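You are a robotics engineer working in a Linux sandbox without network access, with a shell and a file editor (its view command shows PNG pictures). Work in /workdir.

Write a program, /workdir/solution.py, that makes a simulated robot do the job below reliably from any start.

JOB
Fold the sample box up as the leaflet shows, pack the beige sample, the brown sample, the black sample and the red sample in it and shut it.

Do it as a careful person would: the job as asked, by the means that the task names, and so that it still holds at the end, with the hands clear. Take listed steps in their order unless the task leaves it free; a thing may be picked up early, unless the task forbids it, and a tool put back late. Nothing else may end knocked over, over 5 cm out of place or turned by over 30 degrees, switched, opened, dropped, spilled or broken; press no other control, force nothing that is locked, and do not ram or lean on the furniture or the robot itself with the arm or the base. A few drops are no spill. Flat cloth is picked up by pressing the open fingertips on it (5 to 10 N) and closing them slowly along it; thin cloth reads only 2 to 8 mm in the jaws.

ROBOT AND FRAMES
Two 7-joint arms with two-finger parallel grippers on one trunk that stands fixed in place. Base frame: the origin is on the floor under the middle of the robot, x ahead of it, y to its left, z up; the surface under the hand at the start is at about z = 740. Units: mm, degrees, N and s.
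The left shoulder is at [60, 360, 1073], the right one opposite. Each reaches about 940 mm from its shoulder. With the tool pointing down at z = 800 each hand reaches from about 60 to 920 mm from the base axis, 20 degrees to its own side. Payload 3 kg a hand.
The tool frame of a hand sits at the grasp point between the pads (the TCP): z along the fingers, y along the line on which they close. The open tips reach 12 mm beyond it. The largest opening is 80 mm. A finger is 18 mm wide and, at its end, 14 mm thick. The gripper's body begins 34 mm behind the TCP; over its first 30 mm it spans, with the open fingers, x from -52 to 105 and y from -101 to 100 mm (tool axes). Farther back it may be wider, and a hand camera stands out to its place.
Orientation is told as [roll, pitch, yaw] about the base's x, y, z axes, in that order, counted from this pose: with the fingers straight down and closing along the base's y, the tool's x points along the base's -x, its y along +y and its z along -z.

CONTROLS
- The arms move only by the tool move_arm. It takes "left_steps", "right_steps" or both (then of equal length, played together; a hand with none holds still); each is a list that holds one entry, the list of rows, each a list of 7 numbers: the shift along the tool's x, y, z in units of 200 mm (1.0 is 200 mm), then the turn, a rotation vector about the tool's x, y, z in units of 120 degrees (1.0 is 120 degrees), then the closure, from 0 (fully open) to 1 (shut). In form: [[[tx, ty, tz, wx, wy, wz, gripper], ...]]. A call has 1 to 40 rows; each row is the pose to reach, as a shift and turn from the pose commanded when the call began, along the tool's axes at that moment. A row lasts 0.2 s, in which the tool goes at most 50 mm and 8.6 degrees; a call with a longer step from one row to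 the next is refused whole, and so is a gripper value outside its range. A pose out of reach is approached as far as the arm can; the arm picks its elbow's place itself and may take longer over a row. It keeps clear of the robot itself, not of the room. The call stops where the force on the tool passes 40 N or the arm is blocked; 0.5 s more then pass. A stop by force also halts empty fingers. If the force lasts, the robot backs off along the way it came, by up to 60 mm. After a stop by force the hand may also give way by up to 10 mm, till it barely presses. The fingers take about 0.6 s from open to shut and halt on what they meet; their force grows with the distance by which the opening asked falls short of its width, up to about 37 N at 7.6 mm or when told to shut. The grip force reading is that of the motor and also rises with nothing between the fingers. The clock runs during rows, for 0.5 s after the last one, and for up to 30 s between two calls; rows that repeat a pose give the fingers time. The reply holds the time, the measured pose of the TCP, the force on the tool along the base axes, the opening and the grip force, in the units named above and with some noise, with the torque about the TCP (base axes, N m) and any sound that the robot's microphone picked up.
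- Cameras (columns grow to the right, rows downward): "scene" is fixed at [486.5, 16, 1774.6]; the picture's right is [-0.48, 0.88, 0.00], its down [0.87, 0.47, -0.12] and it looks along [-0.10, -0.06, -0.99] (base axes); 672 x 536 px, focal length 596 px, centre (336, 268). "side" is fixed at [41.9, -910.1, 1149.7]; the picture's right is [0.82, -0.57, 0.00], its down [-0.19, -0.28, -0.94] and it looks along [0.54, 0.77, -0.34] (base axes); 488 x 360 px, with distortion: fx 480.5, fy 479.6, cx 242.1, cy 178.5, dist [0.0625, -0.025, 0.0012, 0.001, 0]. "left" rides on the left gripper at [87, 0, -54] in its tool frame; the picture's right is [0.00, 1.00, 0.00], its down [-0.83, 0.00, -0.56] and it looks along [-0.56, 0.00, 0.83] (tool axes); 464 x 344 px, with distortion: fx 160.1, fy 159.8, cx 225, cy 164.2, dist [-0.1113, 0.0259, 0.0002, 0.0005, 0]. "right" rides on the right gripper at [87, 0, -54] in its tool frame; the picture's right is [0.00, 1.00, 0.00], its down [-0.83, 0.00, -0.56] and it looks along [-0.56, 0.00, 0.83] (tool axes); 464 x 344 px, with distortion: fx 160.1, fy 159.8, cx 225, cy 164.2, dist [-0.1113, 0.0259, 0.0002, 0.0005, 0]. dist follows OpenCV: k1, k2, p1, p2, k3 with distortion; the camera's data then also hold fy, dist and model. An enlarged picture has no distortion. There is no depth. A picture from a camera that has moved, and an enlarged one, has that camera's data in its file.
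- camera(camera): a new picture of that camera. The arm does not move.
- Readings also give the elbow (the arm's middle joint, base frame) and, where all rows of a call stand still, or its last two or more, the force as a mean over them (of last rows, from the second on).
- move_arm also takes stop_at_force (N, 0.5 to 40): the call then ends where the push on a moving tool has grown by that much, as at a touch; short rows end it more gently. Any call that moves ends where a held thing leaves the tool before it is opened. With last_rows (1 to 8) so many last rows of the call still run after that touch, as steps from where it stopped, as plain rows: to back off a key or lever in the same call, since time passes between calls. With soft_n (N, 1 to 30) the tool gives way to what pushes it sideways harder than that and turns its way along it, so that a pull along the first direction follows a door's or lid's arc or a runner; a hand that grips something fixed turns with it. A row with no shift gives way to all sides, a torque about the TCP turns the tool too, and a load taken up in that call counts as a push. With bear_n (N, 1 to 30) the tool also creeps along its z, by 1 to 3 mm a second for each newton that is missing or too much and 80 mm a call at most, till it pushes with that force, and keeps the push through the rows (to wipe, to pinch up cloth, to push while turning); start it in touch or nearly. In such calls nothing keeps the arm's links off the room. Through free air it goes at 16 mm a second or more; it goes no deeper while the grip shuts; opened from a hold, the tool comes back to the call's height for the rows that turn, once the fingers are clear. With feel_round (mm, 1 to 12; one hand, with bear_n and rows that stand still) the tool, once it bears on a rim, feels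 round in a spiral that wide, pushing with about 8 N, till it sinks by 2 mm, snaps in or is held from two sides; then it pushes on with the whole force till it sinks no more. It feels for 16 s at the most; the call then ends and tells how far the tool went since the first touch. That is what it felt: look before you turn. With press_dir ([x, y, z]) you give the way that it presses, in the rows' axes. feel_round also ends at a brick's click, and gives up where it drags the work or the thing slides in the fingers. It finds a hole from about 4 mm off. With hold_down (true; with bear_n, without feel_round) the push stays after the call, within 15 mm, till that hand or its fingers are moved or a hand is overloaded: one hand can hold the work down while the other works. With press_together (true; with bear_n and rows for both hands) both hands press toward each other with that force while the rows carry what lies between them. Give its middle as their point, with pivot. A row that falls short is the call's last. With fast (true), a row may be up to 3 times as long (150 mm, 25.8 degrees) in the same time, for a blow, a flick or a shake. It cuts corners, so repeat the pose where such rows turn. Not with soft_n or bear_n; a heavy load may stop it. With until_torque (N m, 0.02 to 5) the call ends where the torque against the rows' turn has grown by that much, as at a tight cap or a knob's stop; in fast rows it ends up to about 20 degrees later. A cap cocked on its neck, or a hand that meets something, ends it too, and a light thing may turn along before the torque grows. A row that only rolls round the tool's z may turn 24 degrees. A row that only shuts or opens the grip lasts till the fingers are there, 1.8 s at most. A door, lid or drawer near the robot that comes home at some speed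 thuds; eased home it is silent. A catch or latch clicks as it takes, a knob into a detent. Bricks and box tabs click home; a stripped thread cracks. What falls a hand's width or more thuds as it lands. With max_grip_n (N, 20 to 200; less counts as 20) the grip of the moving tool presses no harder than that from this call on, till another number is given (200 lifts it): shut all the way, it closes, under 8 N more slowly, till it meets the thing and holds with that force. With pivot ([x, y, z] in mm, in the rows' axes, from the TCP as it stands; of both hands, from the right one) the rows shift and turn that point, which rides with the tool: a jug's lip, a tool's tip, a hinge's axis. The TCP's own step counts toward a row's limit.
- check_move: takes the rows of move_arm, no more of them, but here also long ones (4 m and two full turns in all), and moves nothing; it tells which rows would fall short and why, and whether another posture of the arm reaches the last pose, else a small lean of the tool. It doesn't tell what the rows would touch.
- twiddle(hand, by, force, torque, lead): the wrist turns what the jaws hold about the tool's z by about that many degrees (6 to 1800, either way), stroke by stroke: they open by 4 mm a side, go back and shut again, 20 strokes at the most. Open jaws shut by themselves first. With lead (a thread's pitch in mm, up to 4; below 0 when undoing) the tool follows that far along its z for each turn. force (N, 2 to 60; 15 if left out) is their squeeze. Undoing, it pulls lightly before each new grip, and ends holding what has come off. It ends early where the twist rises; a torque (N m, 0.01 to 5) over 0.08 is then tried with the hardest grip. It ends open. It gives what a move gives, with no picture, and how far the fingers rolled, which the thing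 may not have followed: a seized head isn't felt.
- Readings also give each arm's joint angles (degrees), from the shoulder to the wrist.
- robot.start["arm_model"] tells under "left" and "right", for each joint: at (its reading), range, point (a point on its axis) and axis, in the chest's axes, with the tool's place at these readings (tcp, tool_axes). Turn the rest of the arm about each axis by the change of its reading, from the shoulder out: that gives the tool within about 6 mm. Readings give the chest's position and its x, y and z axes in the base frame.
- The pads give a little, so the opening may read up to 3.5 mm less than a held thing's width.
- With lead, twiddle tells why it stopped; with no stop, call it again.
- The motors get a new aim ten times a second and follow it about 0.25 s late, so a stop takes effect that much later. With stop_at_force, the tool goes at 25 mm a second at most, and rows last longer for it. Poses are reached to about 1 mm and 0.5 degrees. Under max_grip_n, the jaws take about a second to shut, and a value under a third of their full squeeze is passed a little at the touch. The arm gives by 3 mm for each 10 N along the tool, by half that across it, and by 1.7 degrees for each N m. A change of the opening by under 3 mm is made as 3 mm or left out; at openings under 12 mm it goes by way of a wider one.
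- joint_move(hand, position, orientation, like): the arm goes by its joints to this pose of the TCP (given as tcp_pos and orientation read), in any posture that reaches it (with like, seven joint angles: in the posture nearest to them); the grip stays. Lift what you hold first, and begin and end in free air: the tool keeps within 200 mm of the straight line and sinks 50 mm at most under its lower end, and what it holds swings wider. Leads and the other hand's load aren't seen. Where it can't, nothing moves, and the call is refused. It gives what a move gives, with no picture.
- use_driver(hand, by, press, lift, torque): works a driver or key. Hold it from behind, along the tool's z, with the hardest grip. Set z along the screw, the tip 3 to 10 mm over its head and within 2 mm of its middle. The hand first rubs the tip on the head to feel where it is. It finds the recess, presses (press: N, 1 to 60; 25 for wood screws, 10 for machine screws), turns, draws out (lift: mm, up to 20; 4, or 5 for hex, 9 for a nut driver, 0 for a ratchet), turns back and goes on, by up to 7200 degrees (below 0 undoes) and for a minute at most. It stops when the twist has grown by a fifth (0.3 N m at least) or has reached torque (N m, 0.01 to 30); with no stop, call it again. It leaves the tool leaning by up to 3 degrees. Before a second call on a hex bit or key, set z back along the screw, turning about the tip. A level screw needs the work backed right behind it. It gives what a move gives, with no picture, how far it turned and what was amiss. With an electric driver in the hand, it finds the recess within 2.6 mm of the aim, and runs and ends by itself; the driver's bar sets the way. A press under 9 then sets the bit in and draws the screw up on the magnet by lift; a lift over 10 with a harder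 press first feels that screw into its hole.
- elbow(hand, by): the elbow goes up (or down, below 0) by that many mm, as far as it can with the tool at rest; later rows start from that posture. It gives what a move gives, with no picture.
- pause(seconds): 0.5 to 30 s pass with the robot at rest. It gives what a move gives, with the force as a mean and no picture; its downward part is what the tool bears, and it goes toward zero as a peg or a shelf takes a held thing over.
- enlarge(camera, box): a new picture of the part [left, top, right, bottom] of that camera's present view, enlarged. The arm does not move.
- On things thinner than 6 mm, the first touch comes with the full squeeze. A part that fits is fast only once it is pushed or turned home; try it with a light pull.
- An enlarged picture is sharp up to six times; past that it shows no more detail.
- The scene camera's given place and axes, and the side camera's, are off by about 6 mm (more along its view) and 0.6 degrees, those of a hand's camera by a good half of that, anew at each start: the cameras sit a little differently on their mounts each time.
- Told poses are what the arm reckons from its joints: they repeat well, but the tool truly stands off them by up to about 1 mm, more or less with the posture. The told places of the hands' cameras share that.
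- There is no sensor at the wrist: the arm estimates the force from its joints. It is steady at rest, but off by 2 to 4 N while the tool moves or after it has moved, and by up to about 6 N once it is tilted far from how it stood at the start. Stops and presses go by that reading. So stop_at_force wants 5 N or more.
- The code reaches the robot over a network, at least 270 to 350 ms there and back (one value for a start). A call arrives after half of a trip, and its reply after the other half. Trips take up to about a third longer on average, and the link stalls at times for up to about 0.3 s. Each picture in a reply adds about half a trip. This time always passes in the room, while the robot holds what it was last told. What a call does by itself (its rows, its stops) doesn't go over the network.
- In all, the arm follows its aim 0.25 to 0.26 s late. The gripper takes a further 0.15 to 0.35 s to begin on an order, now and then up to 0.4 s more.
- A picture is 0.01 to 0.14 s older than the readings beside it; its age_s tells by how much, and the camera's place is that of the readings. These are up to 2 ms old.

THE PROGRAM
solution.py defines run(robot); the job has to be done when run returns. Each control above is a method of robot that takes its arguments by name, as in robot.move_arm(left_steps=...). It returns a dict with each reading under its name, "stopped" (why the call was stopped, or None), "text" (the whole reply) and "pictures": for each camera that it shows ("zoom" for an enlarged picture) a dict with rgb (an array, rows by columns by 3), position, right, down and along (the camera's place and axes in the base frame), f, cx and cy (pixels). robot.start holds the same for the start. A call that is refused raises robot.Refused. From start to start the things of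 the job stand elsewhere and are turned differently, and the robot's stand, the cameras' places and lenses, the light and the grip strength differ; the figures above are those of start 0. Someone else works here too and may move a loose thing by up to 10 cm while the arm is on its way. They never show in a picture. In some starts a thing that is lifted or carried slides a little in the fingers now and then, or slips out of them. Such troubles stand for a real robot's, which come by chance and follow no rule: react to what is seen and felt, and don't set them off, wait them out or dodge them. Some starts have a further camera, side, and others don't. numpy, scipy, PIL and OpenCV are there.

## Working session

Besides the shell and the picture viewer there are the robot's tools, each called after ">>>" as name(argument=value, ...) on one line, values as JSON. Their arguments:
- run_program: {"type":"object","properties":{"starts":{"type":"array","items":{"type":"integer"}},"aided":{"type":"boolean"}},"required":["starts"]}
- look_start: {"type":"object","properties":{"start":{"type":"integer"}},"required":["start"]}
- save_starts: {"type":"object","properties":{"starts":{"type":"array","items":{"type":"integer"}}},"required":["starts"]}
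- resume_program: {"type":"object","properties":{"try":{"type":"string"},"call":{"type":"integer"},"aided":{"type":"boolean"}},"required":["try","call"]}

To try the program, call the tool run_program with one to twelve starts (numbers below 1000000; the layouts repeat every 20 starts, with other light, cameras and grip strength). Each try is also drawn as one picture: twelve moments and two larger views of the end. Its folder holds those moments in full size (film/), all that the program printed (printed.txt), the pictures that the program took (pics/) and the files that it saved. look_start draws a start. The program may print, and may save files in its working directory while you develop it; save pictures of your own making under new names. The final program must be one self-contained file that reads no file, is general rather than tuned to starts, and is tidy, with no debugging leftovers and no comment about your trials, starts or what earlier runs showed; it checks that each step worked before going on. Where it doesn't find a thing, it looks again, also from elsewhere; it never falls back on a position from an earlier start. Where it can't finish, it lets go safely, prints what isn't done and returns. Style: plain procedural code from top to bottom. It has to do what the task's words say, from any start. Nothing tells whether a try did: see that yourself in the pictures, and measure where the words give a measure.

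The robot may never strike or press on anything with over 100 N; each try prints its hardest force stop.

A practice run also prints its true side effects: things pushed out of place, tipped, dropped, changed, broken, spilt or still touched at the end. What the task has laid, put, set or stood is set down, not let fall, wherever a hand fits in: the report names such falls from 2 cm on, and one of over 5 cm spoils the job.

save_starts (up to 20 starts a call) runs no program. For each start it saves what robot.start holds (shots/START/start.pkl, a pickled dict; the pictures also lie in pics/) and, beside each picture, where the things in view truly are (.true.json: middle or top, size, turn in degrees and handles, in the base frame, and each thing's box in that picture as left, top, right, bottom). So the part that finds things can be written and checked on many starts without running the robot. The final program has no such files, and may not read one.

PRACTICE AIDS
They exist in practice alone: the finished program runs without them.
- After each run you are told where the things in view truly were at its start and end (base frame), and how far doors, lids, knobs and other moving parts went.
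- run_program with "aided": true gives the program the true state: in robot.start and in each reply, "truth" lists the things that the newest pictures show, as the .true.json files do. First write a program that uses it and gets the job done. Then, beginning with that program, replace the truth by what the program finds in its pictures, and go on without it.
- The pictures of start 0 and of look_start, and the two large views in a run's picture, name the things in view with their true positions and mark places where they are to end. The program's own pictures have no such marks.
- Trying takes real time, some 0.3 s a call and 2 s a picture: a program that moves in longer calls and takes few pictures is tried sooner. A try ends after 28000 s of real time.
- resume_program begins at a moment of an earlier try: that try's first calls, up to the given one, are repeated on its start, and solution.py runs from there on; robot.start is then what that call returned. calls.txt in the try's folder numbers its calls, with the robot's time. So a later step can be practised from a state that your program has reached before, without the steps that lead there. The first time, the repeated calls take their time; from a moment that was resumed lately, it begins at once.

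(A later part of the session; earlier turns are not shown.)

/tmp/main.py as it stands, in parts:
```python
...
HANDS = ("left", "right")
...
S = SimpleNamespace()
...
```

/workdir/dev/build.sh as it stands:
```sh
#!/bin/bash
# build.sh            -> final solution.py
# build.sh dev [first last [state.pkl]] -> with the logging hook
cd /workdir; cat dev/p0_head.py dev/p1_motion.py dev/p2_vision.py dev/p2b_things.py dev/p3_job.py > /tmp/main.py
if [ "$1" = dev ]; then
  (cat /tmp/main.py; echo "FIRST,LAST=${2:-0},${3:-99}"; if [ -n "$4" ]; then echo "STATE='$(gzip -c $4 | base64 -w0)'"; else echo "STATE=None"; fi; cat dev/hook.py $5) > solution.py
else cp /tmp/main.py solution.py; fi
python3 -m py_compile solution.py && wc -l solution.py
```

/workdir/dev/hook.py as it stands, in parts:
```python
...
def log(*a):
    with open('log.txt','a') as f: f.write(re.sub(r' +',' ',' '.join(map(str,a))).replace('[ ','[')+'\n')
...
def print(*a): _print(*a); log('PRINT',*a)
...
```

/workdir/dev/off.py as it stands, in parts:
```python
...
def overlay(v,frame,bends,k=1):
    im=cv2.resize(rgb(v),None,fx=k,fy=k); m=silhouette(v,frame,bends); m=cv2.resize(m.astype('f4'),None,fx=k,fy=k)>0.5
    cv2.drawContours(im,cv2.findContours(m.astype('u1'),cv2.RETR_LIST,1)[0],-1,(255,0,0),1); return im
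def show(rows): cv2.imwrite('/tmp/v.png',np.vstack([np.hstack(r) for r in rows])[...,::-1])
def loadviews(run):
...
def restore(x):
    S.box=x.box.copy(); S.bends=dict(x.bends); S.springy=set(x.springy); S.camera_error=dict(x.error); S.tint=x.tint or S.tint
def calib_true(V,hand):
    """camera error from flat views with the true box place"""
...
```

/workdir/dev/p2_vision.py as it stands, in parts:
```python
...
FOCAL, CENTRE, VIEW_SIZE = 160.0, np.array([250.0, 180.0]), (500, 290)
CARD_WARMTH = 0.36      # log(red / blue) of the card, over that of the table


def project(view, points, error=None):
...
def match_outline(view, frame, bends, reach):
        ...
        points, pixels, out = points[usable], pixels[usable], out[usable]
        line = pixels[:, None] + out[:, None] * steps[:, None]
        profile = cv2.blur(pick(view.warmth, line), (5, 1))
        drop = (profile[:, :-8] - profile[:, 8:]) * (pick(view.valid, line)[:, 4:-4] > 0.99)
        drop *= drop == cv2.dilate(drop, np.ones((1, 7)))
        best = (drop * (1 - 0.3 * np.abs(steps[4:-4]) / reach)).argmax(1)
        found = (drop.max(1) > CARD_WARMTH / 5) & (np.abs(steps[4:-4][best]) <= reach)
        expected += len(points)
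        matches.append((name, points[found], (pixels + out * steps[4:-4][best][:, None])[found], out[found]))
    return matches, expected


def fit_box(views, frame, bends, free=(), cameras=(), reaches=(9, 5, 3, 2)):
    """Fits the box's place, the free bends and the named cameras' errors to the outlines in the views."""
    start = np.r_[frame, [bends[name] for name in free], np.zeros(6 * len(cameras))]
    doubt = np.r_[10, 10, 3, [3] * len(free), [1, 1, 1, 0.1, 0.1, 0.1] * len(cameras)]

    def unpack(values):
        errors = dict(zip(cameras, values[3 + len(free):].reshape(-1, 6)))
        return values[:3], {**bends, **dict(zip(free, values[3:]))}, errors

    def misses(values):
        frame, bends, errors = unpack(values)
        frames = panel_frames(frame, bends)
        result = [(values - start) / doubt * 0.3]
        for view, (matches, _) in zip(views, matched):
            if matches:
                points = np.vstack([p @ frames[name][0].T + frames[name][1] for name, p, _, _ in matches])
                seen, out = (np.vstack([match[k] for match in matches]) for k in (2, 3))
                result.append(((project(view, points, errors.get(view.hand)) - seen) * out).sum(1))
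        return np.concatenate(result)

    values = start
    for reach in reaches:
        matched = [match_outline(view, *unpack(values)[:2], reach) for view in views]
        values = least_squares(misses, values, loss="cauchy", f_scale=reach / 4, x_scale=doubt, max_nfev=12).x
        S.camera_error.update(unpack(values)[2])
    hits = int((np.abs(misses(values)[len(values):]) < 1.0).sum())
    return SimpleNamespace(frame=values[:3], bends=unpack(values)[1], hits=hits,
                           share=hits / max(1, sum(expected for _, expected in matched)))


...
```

```bash
cd /workdir && python3 - <<'E'
p='dev/p2_vision.py'; s=open(p).read()
s=s.replace('''CARD_WARMTH = 0.36      # log(red / blue) of the card, over that of the table
''','''CARD_WARMTH = 0.36      # log(red / blue) of the card, over that of the table
CARD_BLOOM = 0.45       # pixels by which the bright card looks larger than it is
''')
s=s.replace("(pixels + out * steps[4:-4][best][:, None])[found]","(pixels + out * (steps[4:-4][best][:, None] - CARD_BLOOM))[found]")
s=s.replace("[1, 1, 1, 0.1, 0.1, 0.1] * len(cameras)]","[1, 1, 2, 0.1, 0.1, 0.1] * len(cameras)]")
open(p,'w').write(s)
E
python3 - <<'E'
exec(open('/workdir/dev/off.py').read())
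V=loadviews('046')
for h in HANDS: print(h,calib_true(V,h))
for sel in ([4,5,6,7],list(range(8))):
    S.camera_error={h:np.zeros(6) for h in HANDS}
    t=time.process_time()
    f=fit_box([V[i].view for i in sel],V[4].box,{},cameras=HANDS,reaches=(12,7,4,2,2))
    print(sel,f.frame-V[4].true,f.hits,f.share,S.camera_error,time.process_time()-t)
    for x in V[8:]:
        g=fit_box([x.view],x.true+[2,2,0.5],{}); print(x.n,x.hand,g.frame-x.true,g.hits,round(g.share,2))
E
```

```text
left (array([-0.21,  0.83,  3.52, -0.2 ,  0.12,  0.09]), 1224, np.float64(0.290780158212754), np.float64(-0.05254236942248383))
right (array([ 3.13,  2.63, 15.18, -0.24, -0.11, -0.5 ]), 1990, np.float64(0.30341834821078056), np.float64(-0.042714516324293725))
[4, 5, 6, 7] [ 0.75 -0.16  0.07] 877 0.9106957424714434 {'left': array([-1.81,  2.4 ,  2.11, -0.06,  0.47,  0.1 ]), 'right': array([ 2.25,  2.52, 14.98, -0.35, -0.12, -0.49])} 0.581107203
22 left [ 1.   -2.31  0.21] 59 0.95
27 left [ 2.49 -3.31 -0.24] 61 0.91
30 left [ 1.56 -0.43  0.22] 88 0.99
35 left [-1.18 -2.34 -0.28] 52 0.71
37 left [-0.83 -2.18 -0.18] 53 0.75
50 left [ 0.59 -1.38  0.37] 46 0.94
52 left [-1.47 -2.31 -0.16] 29 1.0
64 left [-0.97 -0.43  0.49] 74 0.97
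66 left [-2.19 -0.63  0.21] 34 1.0
78 right [ 0.61 -0.8  -0.04] 217 0.92
83 right [ 0.55 -1.19  0.01] 256 0.93
88 right [ 0.48 -1.18 -0.09] 266 0.96
93 right [ 0.38 -0.98 -0.08] 262 0.95
[0, 1, 2, 3, 4, 5, 6, 7] [ 0.92 -0.55  0.06] 1580 0.8972174900624645 {'left': array([-1.37,  2.1 ,  2.07, -0.1 ,  0.36,  0.  ]), 'right': array([ 1.57,  2.78, 14.72, -0.29,  0.  , -0.43])} 0.90312583
22 left [ 1.24 -2.29  0.21] 61 0.95
27 left [ 3.3  -3.5  -0.08] 64 0.94
30 left [ 1.71 -1.24  0.23] 88 0.99
35 left [-0.16 -2.24  0.02] 47 0.64
37 left [ 0.18 -2.24  0.06] 51 0.71
50 left [ 0.59 -1.52  0.41] 49 0.98
52 left [-1.39 -2.44 -0.11] 31 1.0
64 left [-1.51  0.04  0.2 ] 74 0.97
66 left [-2.26 -0.32  0.18] 34 1.0
78 right [ 0.58 -0.78 -0.07] 221 0.91
83 right [ 0.42 -1.31  0.01] 223 0.8
88 right [ 0.32 -1.39 -0.11] 230 0.83
93 right [ 0.18 -1.18 -0.07] 225 0.82
```

```bash
cd /workdir && dev/build.sh dev 1 7 runs/046_start0/state1.pkl && tail -3 runs/046_start0/calls.txt | cut -c1-150
```

```text
1328 solution.py
91 153.8 s move_arm
92 155.4 s move_arm
93 155.7 s camera
```

>>> resume_program(try="046_start0", call=93, aided=true)

```text
start 0: the program ran to its end; ended at 498 s after 167 calls; force stops 6, the hardest at 47 N; side effects: none; picture: runs/047_start0/film.png
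truly, at the start (base frame, mm): sample box middle [405.0, -167.0, 741.0], turned -169.0 degrees; sample middle [653.0, 170.0, 749.0], turned -1.0 degrees; sample box inside top [406.0, -168.0, 743.0], turned -169.0 degrees; sample middle [431.0, 160.0, 749.0], turned -92.0 degrees; sample middle [575.0, 78.0, 749.0], turned 35.0 degrees; sample middle [629.0, -69.0, 749.0], turned -152.0 degrees; leaflet middle [727.0, -374.0, 873.0], turned -98.0 degrees; sample box left front ear middle [492.0, -40.0, 741.0], turned to -0.0 degrees (shut 90.0, open 0.0); sample box left lid wing middle [544.0, -352.0, 741.0], turned to 0.0 degrees (shut 90.0, open 0.0); sample box left back ear middle [533.0, -248.0, 741.0], turned to 0.0 degrees (shut 90.0, open 0.0); sample box inner wall middle [374.0, -11.0, 741.0], turned to 0.0 degrees (shut 90.0, open 0.0); sample box wall top middle [380.0, -37.0, 741.0], turned to -0.0 degrees (shut 90.0, open 0.0); sample box front wall middle [385.0, -63.0, 741.0], turned to -0.0 degrees (shut 90.0, open 0.0); sample box left side middle [513.0, -145.0, 741.0], turned to 0.0 degrees (shut 90.0, open 0.0); sample box lid middle [445.0, -368.0, 741.0], turned to 0.0 degrees (shut 90.0, open 0.0); sample box back wall middle [426.0, -270.0, 741.0], turned to -0.0 degrees (shut 90.0, open 0.0)
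truly, at the end (base frame, mm): sample box middle [407.0, -16.0, 741.0], turned -175.0 degrees; sample middle [653.0, 170.0, 749.0], turned -1.0 degrees; sample box inside top [407.0, -17.0, 743.0], turned -175.0 degrees; sample middle [460.0, 280.0, 749.0], turned -87.0 degrees; sample middle [738.0, 101.0, 749.0], turned 35.0 degrees; sample middle [757.0, 211.0, 749.0], turned -152.0 degrees; sample box lid flap middle [433.0, -315.0, 742.0], turned to 0.5 degrees (shut 90.0, open 0.0); sample box wall top middle [397.0, 94.0, 782.0], turned to 49.5 degrees (shut 90.0, open 0.0); sample box inner wall middle [399.0, 72.0, 791.0], turned to 63.1 degrees (shut 90.0, open 0.0); sample box front wall middle [398.0, 81.0, 760.0], turned to 51.1 degrees (shut 90.0, open 0.0); sample box lid middle [424.0, -220.0, 741.0], turned to -0.0 degrees (shut 90.0, open 0.0); sample box left front ear middle [459.0, 71.0, 768.0], turned to 83.0 degrees (shut 90.0, open 0.0); sample box right front ear middle [341.0, 60.0, 767.0], turned to 85.5 degrees (shut 90.0, open 0.0); sample box left lid wing middle [524.0, -215.0, 742.0], turned to 0.3 degrees (shut 90.0, open 0.0); sample box right lid wing middle [325.0, -232.0, 742.0], turned to 0.4 degrees (shut 90.0, open 0.0); leaflet middle [727.0, -374.0, 873.0], turned -98.0 degrees
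truly, parts that move: sample box left front ear turns from 90 (shut) to 0 (open) degrees: -0 at the start, -19 to 152.5 on the way, 83 at the end; sample box left lid wing turns from 90 (shut) to 0 (open) degrees: 0 at the start, 0 to 0.3 on the way, 0.3 at the end; sample box left back ear turns from 90 (shut) to 0 (open) degrees: 0 at the start, -19 to 154.7 on the way, 83.3 at the end; sample box inner wall turns from 90 (shut) to 0 (open) degrees: 0 at the start, 0 to 110.5 on the way, 63.1 at the end; sample box wall top turns from 90 (shut) to 0 (open) degrees: -0 at the start, -0.4 to 97.9 on the way, 49.5 at the end; sample box front wall turns from 90 (shut) to 0 (open) degrees: -0 at the start, -0.1 to 91.2 on the way, 51.1 at the end; sample box left side turns from 90 (shut) to 0 (open) degrees: 0 at the start, 0 to 142.9 on the way, 84.7 at the end; sample box lid turns from 90 (shut) to 0 (open) degrees: 0 at the start, -0.1 to 0.1 on the way, -0 at the end
fold a side up: stopped in row 6 (right hand): the force on the tool passed its limit at 40 N (the readings are from after the stop); the commanded pose is now the measured one
lock the front wall: stopped in row 3 (right hand): the force on the tool passed its limit at 46 N (the readings are from after the stop) (hand on the other arm); the commanded pose is now the measured one
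lock the front wall: stopped in row 3 (right hand): the force on the tool passed its limit at 40 N (the readings are from after the stop) (hand on the other arm); the commanded pose is now the measured one
lock the front wall: stopped in row 3 (right hand): the force on the tool passed its limit at 47 N (the readings are from after the stop) (hand on the other arm); the commanded pose is now the measured one
Stopped: could not lock the front wall.  Not done: locking the front wall, folding the wings and the flap, raising the back wall, packing the samples, shutting the lid.
```

```bash
cd /workdir && cat runs/047_start0/log.txt | cut -c1-200
```

```text
==== stage 0 call 0
==== stage 1 call 0
[1] withdraw:243 157.7 L[-2.9 267.9 131.5] F[-1 -1 0] w0.0 | 
[2] withdraw:243 159.5 R[-3.1 -367.7 130.5] F[2 0 0] w0.0 | 
[3] hold_down:850 joint 161.7 L[0.1 94.2 119.5] F[-1 2 2] w0.0 q[1 12 36 139 -1 40 39] | 
[4] hold_down:850 163.7 L[0. 94.5 119.6] F[-2 1 1] w79.9 | 
[5] LOC l [421.6 -24.1 2. ] err [0.7 0.2 -0. ] hits 197 0.92
[6] hold_down:852 166.2 L[0. 95.6 9.8] F[0 -1 1] w79.9 | 
[7] hold_down:854 168.0 L[0.2 95.5 4.7] F[-6 7 28] w79.9 | 
[8] press_down:230 169.6 L[0.3 95.5 4.7] F[-6 7 28] w79.9 | 
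[9] press_down:230 171.2 L[0.3 95.4 4.6] F[-4 0 28] w79.9 | 
[10] crease:898 joint 173.8 R[86.5 -55. 110.2] F[2 1 0] w0.0 q[-4 20 34 133 -14 29 -52] lF[-4 0 28] | 
[11] LOC r [421.6 -24.6 2. ] err [0.4 -0.3 -0. ] hits 21 0.17
[12] touch_table:871 176.7 R[153.7 -54.6 3.7] F[2 0 0] w0.0 lF[-4 0 28] | 
[13] touch_table:873 179.4 R[153.7 -55. 1.3] F[2 0 -1] w0.0 lF[-3 0 28] | | 10 (right hand): touch
[14] crease:905 183.2 R[131.6 -56.4 32.6] F[9 -2 1] w0.0 lF[-4 2 29] | sF=42 box[-2.5 0.2 -0.7] 
[15] crease:907 185.4 R[152.4 -55.2 3.2] F[2 1 0] w0.0 lF[-4 2 29] | sF=16 box[-2.5 0.2 -0.7] 
[16] crease:910 188.9 R[111.3 -54.7 35.9] F[5 0 1] w0.0 lF[-4 2 29] | sF=73 box[-2.5 -0. -0.7] 
[17] crease:913 191.3 R[71.3 -54.4 23.5] F[4 1 14] w0.0 lF[-4 2 29] | sF=140 efF=-10 ebF=-10 box[-2.5 -0. -0.7] 
[18] crease:914 pause 200.1 lF[-4 2 29] rF[3 1 11] | sF=143 efF=-19 ebF=-19 box[-2.5 -0. -0.7] 
[19] crease:915 202.5 R[123.4 -55.4 76.2] F[0 0 -1] w0.0 lF[-4 2 28] | sF=84 efF=-6 ebF=-6 box[-2.4 -0. -0.8] 
[20] crease:916 204.1 R[87.8 -55.7 110.9] F[2 0 0] w0.0 lF[-3 0 29] | box[-2.4 -0. -0.8] 
[21] LOC r [424.9 -25.6 0.3] err [5.6 -1. -0.9] hits 67 0.52 sF=107/84.4
[22] crease:898 joint 207.2 R[-87.1 -55.6 110.1] F[1 -1 0] w0.0 q[33 -1 12 160 12 18 -56] lF[-2 0 27] | box[-5.6 0.9 1. ] 
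[23] LOC r [421. -25.7 0.8] err [1.7 -1. -0.5] hits 104 0.94 efF=0/-6.2 sF=91/84.4
[24] touch_table:871 209.9 R[-154.5 -54.7 4.5] F[2 0 1] w0.0 lF[-3 -1 28] | box[-1.6 1. 0.3] 
[25] touch_table:873 212.1 R[-154.9 -54.9 1.2] F[2 2 1] w0.0 lF[-3 0 28] | box[-1.6 1. 0.3] | 7 (right hand): touch
[26] crease:905 214.1 R[-144.7 -55.6 1.9] F[2 0 1] w2.0 lF[-2 1 4] | box[6. 3.2 2. ] | 6 (right hand): passed its limit at 40 N 
[27] press_down:230 215.7 L[-0.4 97.3 4.2] F[-9 6 27] w79.9 | box[6.2 3.2 2. ] 
PRINT fold a side up: stopped in row 6 (right hand): the force on the tool passed its limit at 40 N (the readings are from after the stop); the commanded pose is now the measured one
[28] withdraw:239 216.9 R[-144.6 -58.8 40.9] F[2 0 0] w0.0 lF[-9 6 28] | box[6.2 3.2 2. ] 
[29] withdraw:243 219.9 R[0.7 -369.3 130. ] F[2 0 1] w0.0 lF[-9 5 27] | box[6.2 3.1 2. ] 
[30] withdraw:239 221.1 L[5.9 97.7 33.8] F[-1 2 0] w79.9 | box[6.2 3.1 2. ] 
[31] withdraw:243 223.3 L[-1.6 270. 131.5] F[0 -1 0] w79.9 | box[6.2 3.1 2. ] 
[32] withdraw:243 224.5 L[-1.6 269.8 131.3] F[0 0 0] w79.9 | box[6.2 3.1 2. ] 
[33] withdraw:243 225.7 R[0.6 -368.3 129.5] F[3 0 -1] w0.0 | box[6.2 3.1 2. ] 
[34] hold_down:850 joint 227.3 L[-0.4 94.7 119.6] F[0 0 0] w79.9 q[3 11 33 139 0 40 38] | box[6.3 3.1 2. ] 
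[35] LOC l [427.7 -22.6 2.8] err [0.4 0. -0. ] hits 180 0.88
[36] hold_down:852 229.7 L[0.4 94.7 10. ] F[1 0 1] w79.9 | 
[37] hold_down:854 231.5 L[0.9 94.9 4.7] F[-5 4 25] w79.9 | 
[38] press_down:230 233.1 L[0.9 94.9 4.6] F[-6 5 28] w79.9 | 
[39] press_down:230 234.7 L[0.9 94.8 4.6] F[-2 2 29] w79.9 | 
[40] crease:898 joint 237.5 R[-85.9 -55.6 110.1] F[1 1 0] w0.0 q[39 -1 6 159 11 19 -59] lF[-2 2 28] | 
[41] LOC r [428.6 -23.5 2.4] err [1.4 -0.9 -0.4] hits 103 0.94 sF=91/84.3
[42] touch_table:871 240.2 R[-155.2 -54.6 4.5] F[2 -1 1] w0.0 lF[-2 1 28] | 
[43] touch_table:873 242.5 R[-154.9 -55.4 1.4] F[2 -1 0] w0.0 lF[-3 2 29] | | 7 (right hand): touch
[44] crease:905 246.2 R[-130.4 -55.8 30.3] F[-8 -3 3] w0.0 lF[3 1 27] | sN=41 box[2.4 1.1 1.5] 
[45] crease:907 248.4 R[-151. -54.2 3.6] F[1 1 0] w0.0 lF[2 1 27] | sN=16 box[2.4 1.1 1.5] 
[46] crease:910 251.9 R[-109.7 -53.8 35.2] F[-3 3 3] w0.0 lF[2 1 28] | sN=74 box[2.4 1.1 1.5] 
[47] crease:913 254.3 R[-68.5 -53. 22.7] F[-4 0 16] w0.0 lF[3 1 27] | sN=143 efN=-16 ebN=-16 box[2.4 1.1 1.5] 
[48] crease:914 pause 263.1 lF[3 1 27] rF[-1 1 12] | sN=146 efN=-28 ebN=-28 box[2.4 1. 1.5] 
[49] crease:915 266.2 R[-123.5 -53.8 75.9] F[1 1 -1] w0.0 lF[2 1 27] | sN=86 efN=-12 ebN=-12 box[2.4 1. 1.5] 
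[50] crease:916 267.9 R[-87.1 -53.5 111.6] F[0 0 0] w0.0 lF[2 1 28] | box[2.4 1. 1.5] 
[51] LOC r [428. -23.4 4.5] err [-2.9 -0.9 0.6] hits 97 0.82 sN=159/86.3
==== stage 2 call 51
[52] fold_ear:936 joint 270.0 R[-48.4 -128.4 109.7] F[0 0 0] w0.0 q[37 -2 -5 160 13 20 -75] lF[2 2 28] | box[3. 0.9 -0.6] 
[53] fold_ear:936 271.4 R[-48.6 -128.1 109.8] F[0 0 0] w36.0 lF[2 1 28] | box[3. 0.9 -0.6] 
[54] LOC r [433.2 -24.4 3.5] err [2.2 -1.8 -0.4] hits 125 0.68 ebN=0/-11.9 efN=1/-11.9 sF=91/84.3 sN=159/86.3
[55] fold_ear:938 274.1 R[-91. -121.4 12.7] F[2 0 0] w36.0 lF[2 1 28] | box[-2.3 1.9 0.4] 
[56] fold_ear:939 277.9 R[-25.1 -89. 22.9] F[1 1 0] w36.0 lF[2 1 28] | sN=82 ebN=88 box[-2.3 1.9 0.4] 
[57] fold_ear:941 281.3 R[-42.7 -56.3 22.5] F[2 -1 1] w36.0 lF[2 1 28] | sN=75 ebN=150 box[-2.4 1.8 0.3] 
[58] fold_ear:942 283.3 R[-24.2 -86.5 79.8] F[2 1 0] w36.0 lF[2 2 27] | ebN=81 box[-2.4 1.8 0.3] 
[59] fold_ear:943 284.7 R[0.4 -98.7 110.4] F[1 1 0] w36.0 lF[2 1 28] | box[-2.4 1.8 0.3] 
[60] LOC r [432. -23.8 3.8] err [1.2 -1.3 -0. ] hits 73 0.61 ebN=84/81.1 efN=1/-11.9 sN=159/74.9
[61] fold_ear:936 joint 288.1 R[48.8 -128. 110.3] F[1 1 0] w36.0 q[-16 13 40 143 -8 26 -64] lF[2 1 28] | 
[62] LOC r [432.1 -24. 3.9] err [1.3 -1.5 -0. ] hits 87 0.68 efN=1/-11.9 sN=159/74.9
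[63] fold_ear:938 290.9 R[90. -122.2 12. ] F[2 0 0] w36.0 lF[2 1 28] | 
[64] fold_ear:939 294.7 R[26. -88.7 22.7] F[2 -1 0] w36.0 lF[2 1 28] | sF=79 ebF=88 box[-1.5 1.4 -0.1] 
[65] fold_ear:941 298.1 R[43.7 -55.4 22.2] F[0 0 0] w36.0 lF[2 1 28] | sF=71 ebF=155 box[-1.6 1.5 -0.1] 
[66] fold_ear:942 300.1 R[24.6 -86.5 79.9] F[1 -1 0] w36.0 lF[2 1 28] | ebF=84 box[-1.6 1.5 -0.1] 
[67] fold_ear:943 301.5 R[1.3 -98.2 110.4] F[1 0 0] w36.0 lF[1 1 29] | box[-1.6 1.5 -0.1] 
[68] LOC r [430.6 -23.8 4.1] err [0. -1.3 0.4] hits 79 0.63 ebF=90/83.6 efN=1/-11.9 sN=159/74.9
[69] withdraw:243 304.8 R[-1.9 -369.5 130.1] F[1 0 0] w36.0 lF[2 2 29] | 
[70] withdraw:239 306.0 L[4. 98.3 32.2] F[-1 1 2] w79.9 | box[-0.6 1.7 -0.3] 
[71] withdraw:243 308.2 L[-1.8 269.7 130.4] F[-1 -1 1] w79.9 | box[-0.5 1.5 -0.3] 
[72] hold_down:850 joint 310.5 R[0.3 -100.1 119.5] F[1 0 0] w36.0 q[10 4 21 153 -21 16 -134] | box[-0.5 1.5 -0.1] 
[73] hold_down:850 312.1 R[-0. -99.8 119.8] F[1 0 0] w79.9 | box[-0.5 1.5 -0.1] 
[74] LOC r [431.6 -22.3 3.6] err [1.6 -0. -0.4] hits 159 0.63 ebF=91/83.6 efN=1/-11.8 sN=158/74.9
[75] hold_down:852 314.8 R[-0. -99.9 9.6] F[1 0 0] w79.9 | box[-1.6 0. 0.4] 
[76] hold_down:854 316.6 R[0.8 -99.7 4.5] F[-1 -4 25] w79.9 | box[-3. 0. 0.2] 
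[77] press_down:230 318.2 R[0.9 -99.6 4.4] F[-2 -5 31] w79.9 | sN=76 box[-3. 0. 0.2] 
[78] press_down:230 319.8 R[0.8 -99.6 4.4] F[3 0 29] w79.9 | box[-3. 0. 0.2] 
[79] fold_ear:936 joint 322.3 L[47.9 128.6 109.9] F[-2 1 1] w79.9 q[-4 12 33 143 -6 24 -52] rF[3 0 28] | box[-3.1 0. 0.2] 
[80] fold_ear:936 323.9 L[47.9 128.5 110.1] F[0 -1 2] w35.6 rF[2 0 29] | box[-3.1 0. 0.2] 
[81] LOC l [427.9 -22.9 3.8] err [-0.7 -0.6 -0. ] hits 78 0.56 ebF=91/83.5 efN=1/-11.8 sN=158/76.5
[82] fold_ear:938 326.6 L[90.9 121.6 12.8] F[1 3 1] w35.6 rF[3 0 28] | 
[83] fold_ear:939 330.4 L[25.7 88.6 22.6] F[1 2 0] w35.6 rF[3 0 28] | sF=80 efF=92 
[84] fold_ear:941 333.9 L[43.1 55.7 22.6] F[-2 1 2] w35.6 rF[2 0 28] | sF=74 efF=152 
[85] fold_ear:942 335.9 L[24.3 87.1 80. ] F[-2 0 0] w35.6 rF[3 0 28] | efF=82 
[86] fold_ear:943 338.0 L[0.4 98.5 110.3] F[1 0 1] w35.6 rF[3 -1 29] | 
[87] LOC l [428.4 -22.3 4. ] err [-0.2 -0.2 0.1] hits 73 0.51 ebF=91/83.5 efF=109/82.4 efN=0/-11.8 sN=158/76.6
[88] fold_ear:936 joint 341.1 L[-48.2 127.6 109.8] F[1 -1 1] w35.6 q[34 0 6 158 10 19 -56] rF[2 -1 29] | 
[89] LOC l [429. -23.2 3.8] err [0.4 -1. -0.1] hits 110 0.72 ebF=91/83.5 efF=143/82.4 efN=0/-11.8 sN=158/76.6
[90] fold_ear:938 343.8 L[-90.8 122.4 13.5] F[-1 0 1] w35.6 rF[2 0 28] | 
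[91] fold_ear:939 347.6 L[-25.6 87.6 22. ] F[-1 2 2] w35.6 rF[1 0 28] | sN=79 efN=93 
[92] fold_ear:941 351.0 L[-43.2 55.4 21.7] F[3 1 1] w35.6 rF[2 0 28] | sN=78 efN=158 
[93] fold_ear:942 353.0 L[-24.3 85.8 79.2] F[-1 1 0] w35.6 rF[2 0 27] | efN=86 
[94] fold_ear:943 354.4 L[-1. 97.5 109.4] F[0 2 0] w35.6 rF[2 0 28] | 
[95] LOC l [427.9 -22.2 3.9] err [-0.7 -0.1 0.1] hits 85 0.58 ebF=91/83.5 efF=143/82.4 efN=84/85.5 sN=158/77.8
==== stage 3 call 95
[96] straighten_sides:955 357.2 L[-93.6 52.3 33. ] F[-1 0 2] w35.6 rF[1 0 29] | 
[97] straighten_sides:956 359.2 L[-69.9 52.5 33. ] F[0 -1 1] w35.6 rF[2 0 28] | sN=88 
[98] straighten_sides:957 360.9 L[-83.2 52.8 80. ] F[-1 1 -1] w35.6 rF[1 0 28] | 
[99] straighten_sides:955 363.0 L[94.6 52.3 33.2] F[2 0 0] w35.6 rF[2 0 28] | 
[100] straighten_sides:956 365.0 L[70.7 52.5 33.1] F[2 1 0] w36.0 rF[1 0 28] | sF=92 
[101] straighten_sides:957 366.8 L[84.5 52.4 79.5] F[0 -1 1] w35.6 rF[2 0 28] | sF=85 
[102] raise_front_wall:970 joint 369.7 L[45.3 169.8 110.1] F[1 -1 0] w35.6 q[-18 12 43 143 -9 34 37] rF[1 0 28] | 
[103] raise_front_wall:970 371.1 L[45.9 169.9 110. ] F[0 0 0] w0.0 rF[2 0 28] | 
[104] LOC l [429.5 -22.1 3.8] err [0.9 0. -0. ] hits 128 0.70 ebF=95/83.5 efF=143/82.3 sN=158/86.8
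[105] touch_table:871 374.0 L[44.7 204.7 3.5] F[-1 2 3] w0.0 rF[1 0 28] | 
[106] touch_table:873 376.4 L[44.8 204.6 1.5] F[2 1 1] w0.0 rF[1 0 28] | | 8 (left hand): touch
[107] raise_front_wall:982 381.0 L[46.1 167. 53.1] F[0 6 1] w0.0 rF[1 -3 28] | fw=4 top=40 in=20 
[108] raise_front_wall:985 383.8 L[45.1 154.7 20.8] F[1 2 2] w79.9 rF[1 -2 28] | fw=0 top=16 in=5 
[109] raise_front_wall:988 391.6 L[58.9 44.5 86.8] F[1 3 3] w79.9 rF[1 -3 28] | sF=81 sN=86 efF=86 fw=75 top=34 in=13 
[110] raise_front_wall:990 395.0 L[58.6 119.7 145.4] F[1 1 0] w79.9 rF[1 -3 28] | efF=82 top=19 in=7 
[111] LOC l [429.9 -23.6 3.5] err [0.7 -0.4 -0. ] hits 128 0.63 ebF=98/83.5 efF=142/82.4 fw=36/74.6 sN=158/86.1 top=28/19.2
[112] lock_front_wall:1000 399.0 L[58.5 162.1 56.7] F[0 2 0] w70.0 rF[1 -3 28] | fw=54 top=22 
[113] lock_front_wall:1001 402.6 L[59.7 79.1 39.7] F[3 2 6] w70.0 rF[1 -3 28] | sF=84 efF=99 efN=104 fw=91 top=58 in=30 
[114] lock_front_wall:1003 405.0 L[58.9 67.2 44.7] F[1 3 2] w44.6 rF[1 -3 28] | sF=86 efF=95 efN=95 fw=89 top=67 in=23 
[115] lock_front_wall:1004 407.0 L[58.2 62.9 25.5] F[-1 -1 4] w44.6 rF[1 -3 28] | sF=90 efF=92 efN=92 top=95 in=32 
[116] lock_front_wall:1005 409.6 L[53.6 68.6 11.6] F[1 2 6] w30.7 rF[1 -3 28] | efF=90 efN=91 top=98 in=52 
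[117] lock_front_wall:1006 412.9 L[53.8 78.4 11.8] F[0 15 11] w8.9 rF[1 -4 28] | top=70 in=110 
[118] lock_front_wall:1007 415.2 L[53.8 78.5 11.8] F[3 4 9] w8.9 rF[0 -5 28] | 
[119] lock_front_wall:1010 417.0 L[53.4 78.6 12. ] F[0 -1 2] w34.0 rF[1 -4 28] | sF=88 in=108 
[120] lock_front_wall:1011 418.2 L[52.3 77.9 75.3] F[-1 0 0] w34.0 rF[1 -4 28] | 
[121] lock_front_wall:1021 419.8 L[40.1 77.1 54.5] F[0 1 2] w0.0 rF[1 -4 28] | 
[122] lock_front_wall:1022 421.8 L[41. 77.5 54.3] F[-1 2 3] w0.0 rF[0 -4 29] | | 6 (left hand): touch
[123] lock_front_wall:1024 422.8 L[39.5 76.9 74.2] F[-1 0 0] w0.0 rF[1 -4 28] | 
[124] lock_front_wall:1021 424.0 L[16.7 80.9 74.2] F[0 2 0] w0.0 rF[5 -1 -2] | sF=86 efF=84 efN=86 fw=52 top=52 in=63 box[-9. 7.6 0.6] | 3 (right hand): passed its limit at 46 N (hand on the other arm
[125] press_down:230 425.6 R[-3.9 -97.3 5. ] F[2 -3 28] w79.9 | box[-9. 7.6 0.6] 
PRINT lock the front wall: stopped in row 3 (right hand): the force on the tool passed its limit at 46 N (the readings are from after the stop) (hand on the other arm); the commanded pose is now the m
[126] withdraw:239 426.8 L[21.3 79.5 114.6] F[-1 2 0] w0.0 rF[2 -3 28] | box[-9. 7.6 0.6] 
[127] withdraw:243 428.8 L[-2. 270.4 129.8] F[1 1 1] w0.0 rF[2 -3 28] | box[-9.1 7.7 0.6] 
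[128] withdraw:239 430.2 R[-13. -98.5 34.1] F[0 0 0] w79.9 | box[-10.6 7.1 0.7] 
[129] withdraw:243 433.0 R[3.6 -369.1 129.8] F[1 1 0] w79.9 | box[-10.8 7.3 0.8] 
[130] withdraw:243 434.9 L[-2.5 270. 130. ] F[1 2 0] w0.0 | box[-10.8 7.3 0.8] 
[131] withdraw:243 436.1 R[3.1 -369.5 130. ] F[0 -1 0] w79.9 | box[-10.8 7.3 0.8] 
[132] hold_down:850 joint 438.6 R[0.6 -99.7 120.2] F[0 0 0] w79.9 q[21 3 10 153 -19 16 -135] | box[-10.6 7.1 0.7] 
[133] LOC r [422.4 -16.2 3.6] err [3.2 0.3 -0.7] hits 138 0.53 ebF=98/83.4
[134] hold_down:852 441.4 R[0. -99.9 9.5] F[0 0 0] w79.9 | box[-3.2 -0.3 0.7] 
[135] hold_down:854 443.1 R[0.4 -100.4 4.5] F[-3 -5 25] w79.9 | box[-3.2 -0.2 0.5] 
[136] press_down:230 444.8 R[0.4 -100.4 4.4] F[-3 -6 27] w79.9 | box[-3.2 -0.3 0.7] 
[137] press_down:230 446.4 R[0.5 -100.4 4.5] F[0 -1 28] w79.9 | box[-3.2 -0.3 0.7] 
[138] lock_front_wall:1018 joint 448.2 L[39.9 77.8 109.8] F[-2 1 2] w0.0 q[2 18 33 132 -6 41 42] rF[-1 -1 29] | box[-3.2 -0.2 0.7] 
[139] lock_front_wall:1021 449.8 L[39.5 77.3 56.3] F[-2 -2 3] w0.0 rF[0 -1 28] | sF=88 in=66 box[-3.2 -0.2 0.7] 
[140] lock_front_wall:1022 452.2 L[40.4 76.5 53.3] F[-3 -1 5] w0.0 rF[0 -1 28] | sF=90 efF=87 top=49 in=73 box[-3.2 -0.2 0.7] | 8 (left hand): touch
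[141] lock_front_wall:1024 453.2 L[39.2 78.2 73.2] F[0 0 -2] w0.0 rF[0 -1 29] | sF=85 efF=83 in=63 box[-3.2 -0.2 0.7] 
[142] lock_front_wall:1021 454.4 L[13.1 78.3 74.5] F[-2 1 0] w0.0 rF[1 0 -1] | box[-7.8 0.3 1. ] | 3 (right hand): passed its limit at 40 N (hand on the other arm)
[143] press_down:230 456.0 R[-5. -98.3 4.6] F[-1 -4 27] w79.9 | box[-7.5 -0.5 0.8] 
PRINT lock the front wall: stopped in row 3 (right hand): the force on the tool passed its limit at 40 N (the readings are from after the stop) (hand on the other arm); the commanded pose is now the m
[144] withdraw:239 457.2 L[21.2 79.2 113.5] F[-1 -1 2] w0.0 rF[-1 -4 27] | box[-7.3 -0.4 0.7] 
[145] withdraw:243 459.9 L[-2.5 269.7 130. ] F[-1 0 0] w0.0 rF[-2 -2 28] | box[-7.4 -0.5 0.8] 
[146] withdraw:239 461.1 R[-13. -100.5 33.3] F[0 0 0] w79.9 | box[-8. -0.5 0.8] 
[147] withdraw:243 463.7 R[2.1 -368.3 131.4] F[1 0 -1] w79.9 | box[-8.3 -0.6 0.9] 
[148] withdraw:243 465.7 L[-1.9 269.9 129.3] F[0 0 0] w0.0 | box[-8.3 -0.6 0.9] 
[149] withdraw:243 466.9 R[3.3 -370.4 130.8] F[1 0 -1] w79.9 | box[-8.3 -0.6 0.9] 
[150] hold_down:850 joint 469.2 R[0.4 -99.6 119.7] F[0 -1 -1] w79.9 q[17 3 15 154 -21 16 -132] | box[-8. -0.5 0.8] 
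[151] LOC r [417.5 -16.6 3.8] err [3.1 0.1 -0.5] hits 131 0.49 ebF=99/83.3
[152] hold_down:852 471.9 R[0.1 -100.5 9.7] F[1 0 1] w79.9 | box[-3.1 -0.1 0.5] 
[153] hold_down:854 473.7 R[-0.6 -99.9 4.6] F[-3 -5 26] w79.9 | box[-3.1 -0.1 0.5] 
[154] press_down:230 475.3 R[-0.6 -99.9 4.6] F[-1 -4 26] w79.9 | box[-3.1 -0.1 0.5] 
[155] press_down:230 476.9 R[-0.5 -99.9 4.6] F[1 -1 28] w79.9 | box[-3.1 -0.1 0.5] 
[156] lock_front_wall:1018 joint 478.6 L[39.3 78.2 109.9] F[-2 0 1] w0.0 q[0 18 34 133 -6 40 43] rF[2 -3 28] | box[-3.2 -0.1 0.6] 
[157] lock_front_wall:1021 480.2 L[40.5 76.8 56.7] F[-2 -3 3] w0.0 rF[1 -1 27] | sF=87 efF=85 top=52 in=67 box[-3.2 -0.1 0.6] 
[158] lock_front_wall:1022 482.6 L[41.2 76.5 52.9] F[-1 -1 5] w0.0 rF[0 -2 29] | sF=90 efF=87 top=49 in=73 box[-3.2 -0.1 0.6] | 8 (left hand): touch
[159] lock_front_wall:1024 483.6 L[40.8 78. 74.3] F[1 -1 -1] w0.0 rF[1 -1 28] | sF=85 efF=83 in=63 box[-3.2 -0.1 0.6] 
[160] lock_front_wall:1021 484.9 L[8.5 80.4 75.8] F[0 0 0] w0.0 rF[1 1 0] | box[-9.6 1.3 1.1] | 3 (right hand): passed its limit at 47 N (hand on the other arm)
[161] press_down:230 486.5 R[-6.9 -96.9 4.4] F[0 -1 30] w79.9 | box[-9.6 1.3 1.1] 
PRINT lock the front wall: stopped in row 3 (right hand): the force on the tool passed its limit at 47 N (the readings are from after the stop) (hand on the other arm); the commanded pose is now the m
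[162] withdraw:239 487.7 L[15.8 82. 114.4] F[-2 0 0] w0.0 rF[0 -1 27] | box[-9.5 1.3 1.1] 
[163] withdraw:243 490.4 L[-0.9 269. 129.8] F[0 -1 0] w0.0 rF[0 -1 28] | box[-9.5 1.2 1.1] 
[164] withdraw:239 491.6 R[-14.1 -98.3 34.5] F[2 0 0] w79.9 | box[-10.5 0.8 1.1] 
[165] withdraw:243 494.4 R[1.3 -369. 129.7] F[1 0 0] w79.9 | box[-10.5 0.9 1.1] 
PRINT Stopped: could not lock the front wall. Not done: locking the front wall, folding the wings and the flap, raising the back wall, packing the samples, shutting the lid.
[166] withdraw:243 496.4 L[-2.5 270.2 130.2] F[0 1 1] w0.0 | box[-10.5 0.9 1.1] 
[167] withdraw:243 497.6 R[3. -370.4 129.8] F[1 -1 -1] w79.9 | box[-10.5 0.9 1.1] 
```

```bash
cd /workdir; ls runs; grep -n -i -B8 -A3 "click" runs/041*/log.txt | cut -c1-230 | head -50; grep -n "def lock" -A22 dev/lib.py
```

```text
002_start12
003_start5
004_start0
005_start0
006_start17
007_start17
008_start17
009_start17
010_start17
011_start17
012_start17
013_start17
014_start17
015_start17
016_start18
017_start18
018_start18
019_start18
020_start18
021_start18
022_start18
023_start18
024_start18
025_start18
026_start18
027_start18
028_start18
029_start18
030_start18
031_start18
032_start18
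033_start18
034_start18
035_start18
036_start18
037_start18
038_start18
039_start18
040_start18
041_start18
042_start18
043_start18
044_start18
045_start1
045_start11
045_start12
045_start19
045_start3
045_start5
046_start0
047_start0
2-       [ 0. ,  1. ,  0. ],
3-       [ 0.1,  0. , -1. ]]), 40.3), 'right': (array([ 523.7, -103.6,  756.3]), array([[ 1. ,  0. ,  0.2],
4-       [ 0. , -1. ,  0. ],
5-       [ 0.2, -0. , -1. ]]), 79.6)}
6-[1] open 304.2 L tip[54.8 76.  78.6] err[ 0.5 -0.5  0.1] F[ 0.1  0.6 -2.5] w34.2 g0 R F[ 0.8  0.5 27.1] | sF=89 sN=89 ebF=85 ebN=84 fw=90 top=79 in=100  box[0. 0. 1.] dy0 tilt0 | 
7-[2]  305.3 L tip[54.9 75.6 75. ] err[ 0.6 -0.9  0. ] F[ 0.8  0.4 -2. ] w34.2 g0 R F[ 0.6  0.4 27.3] | sF=89 sN=89 ebF=85 ebN=84 fw=90 top=79 in=100  box[0. 0. 1.] dy0 tilt0 | 
8-[3]  306.7 L tip[40.4 77.8 75.2] err[ 0.4 -0.1  0.2] F[-0.6  0.3 -3.5] w0.0 g18 R F[ 0.9  0.3 27.3] | sF=89 sN=89 ebF=85 ebN=84 fw=90 top=79 in=100  box[0. 0. 1.] dy0 tilt0 | 
9-[4]  307.9 L tip[40.7 77.7 53.5] err[ 0.7 -0.2 -0.5] F[ 0.   0.1 -1.7] w0.0 g18 R F[ 1.   0.6 26.7] | sF=89 sN=89 ebF=85 ebN=84 fw=90 top=79 in=100  box[0. 0. 1.] dy0 tilt0 | 
10:[5] click 310.1 L tip[40.7 77.5 52.2] err[0. 0. 0.] F[-0.7  0.9  0.6] w0.0 g18 R F[ 1.   0.5 26.7] | sF=89 sN=89 ebF=85 ebN=84 fw=89 top=84 in=95  box[0. 0. 1.] dy0 tilt0 | stopped in row 6 (left hand): the force on the tool ch
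11-[6]  313.6 L tip[ -0.2 150.4 109.3] err[-0.2  0.4 -0.7] F[-0.4 -0.3 -3.2] w0.0 g18 R F[ 0.5 -0.3 27.5] | sF=89 sN=89 ebF=85 ebN=84 fw=89 top=84 in=95  box[0. 0. 1.] dy0 tilt0 | 
12-[7] lift 314.9 L F[ 0.8  0.1 -4. ] R tip[  -0.6 -101.8   17.1] err[ -1.6  -2.2 -12.4] F[ 0.4  0.1 -0.7] w79.9 g0 | sF=89 sN=89 ebF=85 ebN=84 fw=89 top=84 in=95  box[-1. -1.  1.] dy0 tilt0 | 
13-[8]  318.8 L F[-0.8  0.9 -3. ] R tip[   0.1 -300.2  109.2] err[ 0.2 -0.2 -0.8] F[ 0.2 -0.2  0.4] w0.0 g19 | sF=89 sN=89 fw=89 top=84 in=95  box[-1. -1.  1.] dy0 tilt0 | 
```

```bash
cd /workdir && python3 - <<'E'
exec(open('/workdir/dev/off.py').read())
V=loadviews('047'); ims=[]
for x in V:
    if x.n in (5,11,21,23,51,54,60,68,74,81,87,89,95,104,111):
        restore(x); tb={k:(v or 0) for k,v in x.true_bends.items()}
        im=overlay(x.view,x.true,tb); cv2.putText(im,f'{x.n} {x.hand}',(5,20),0,0.6,(255,255,0),2); ims.append(im)
show([ims[i:i+3] for i in range(0,15,3)])
E
```

```text
(no output)
```

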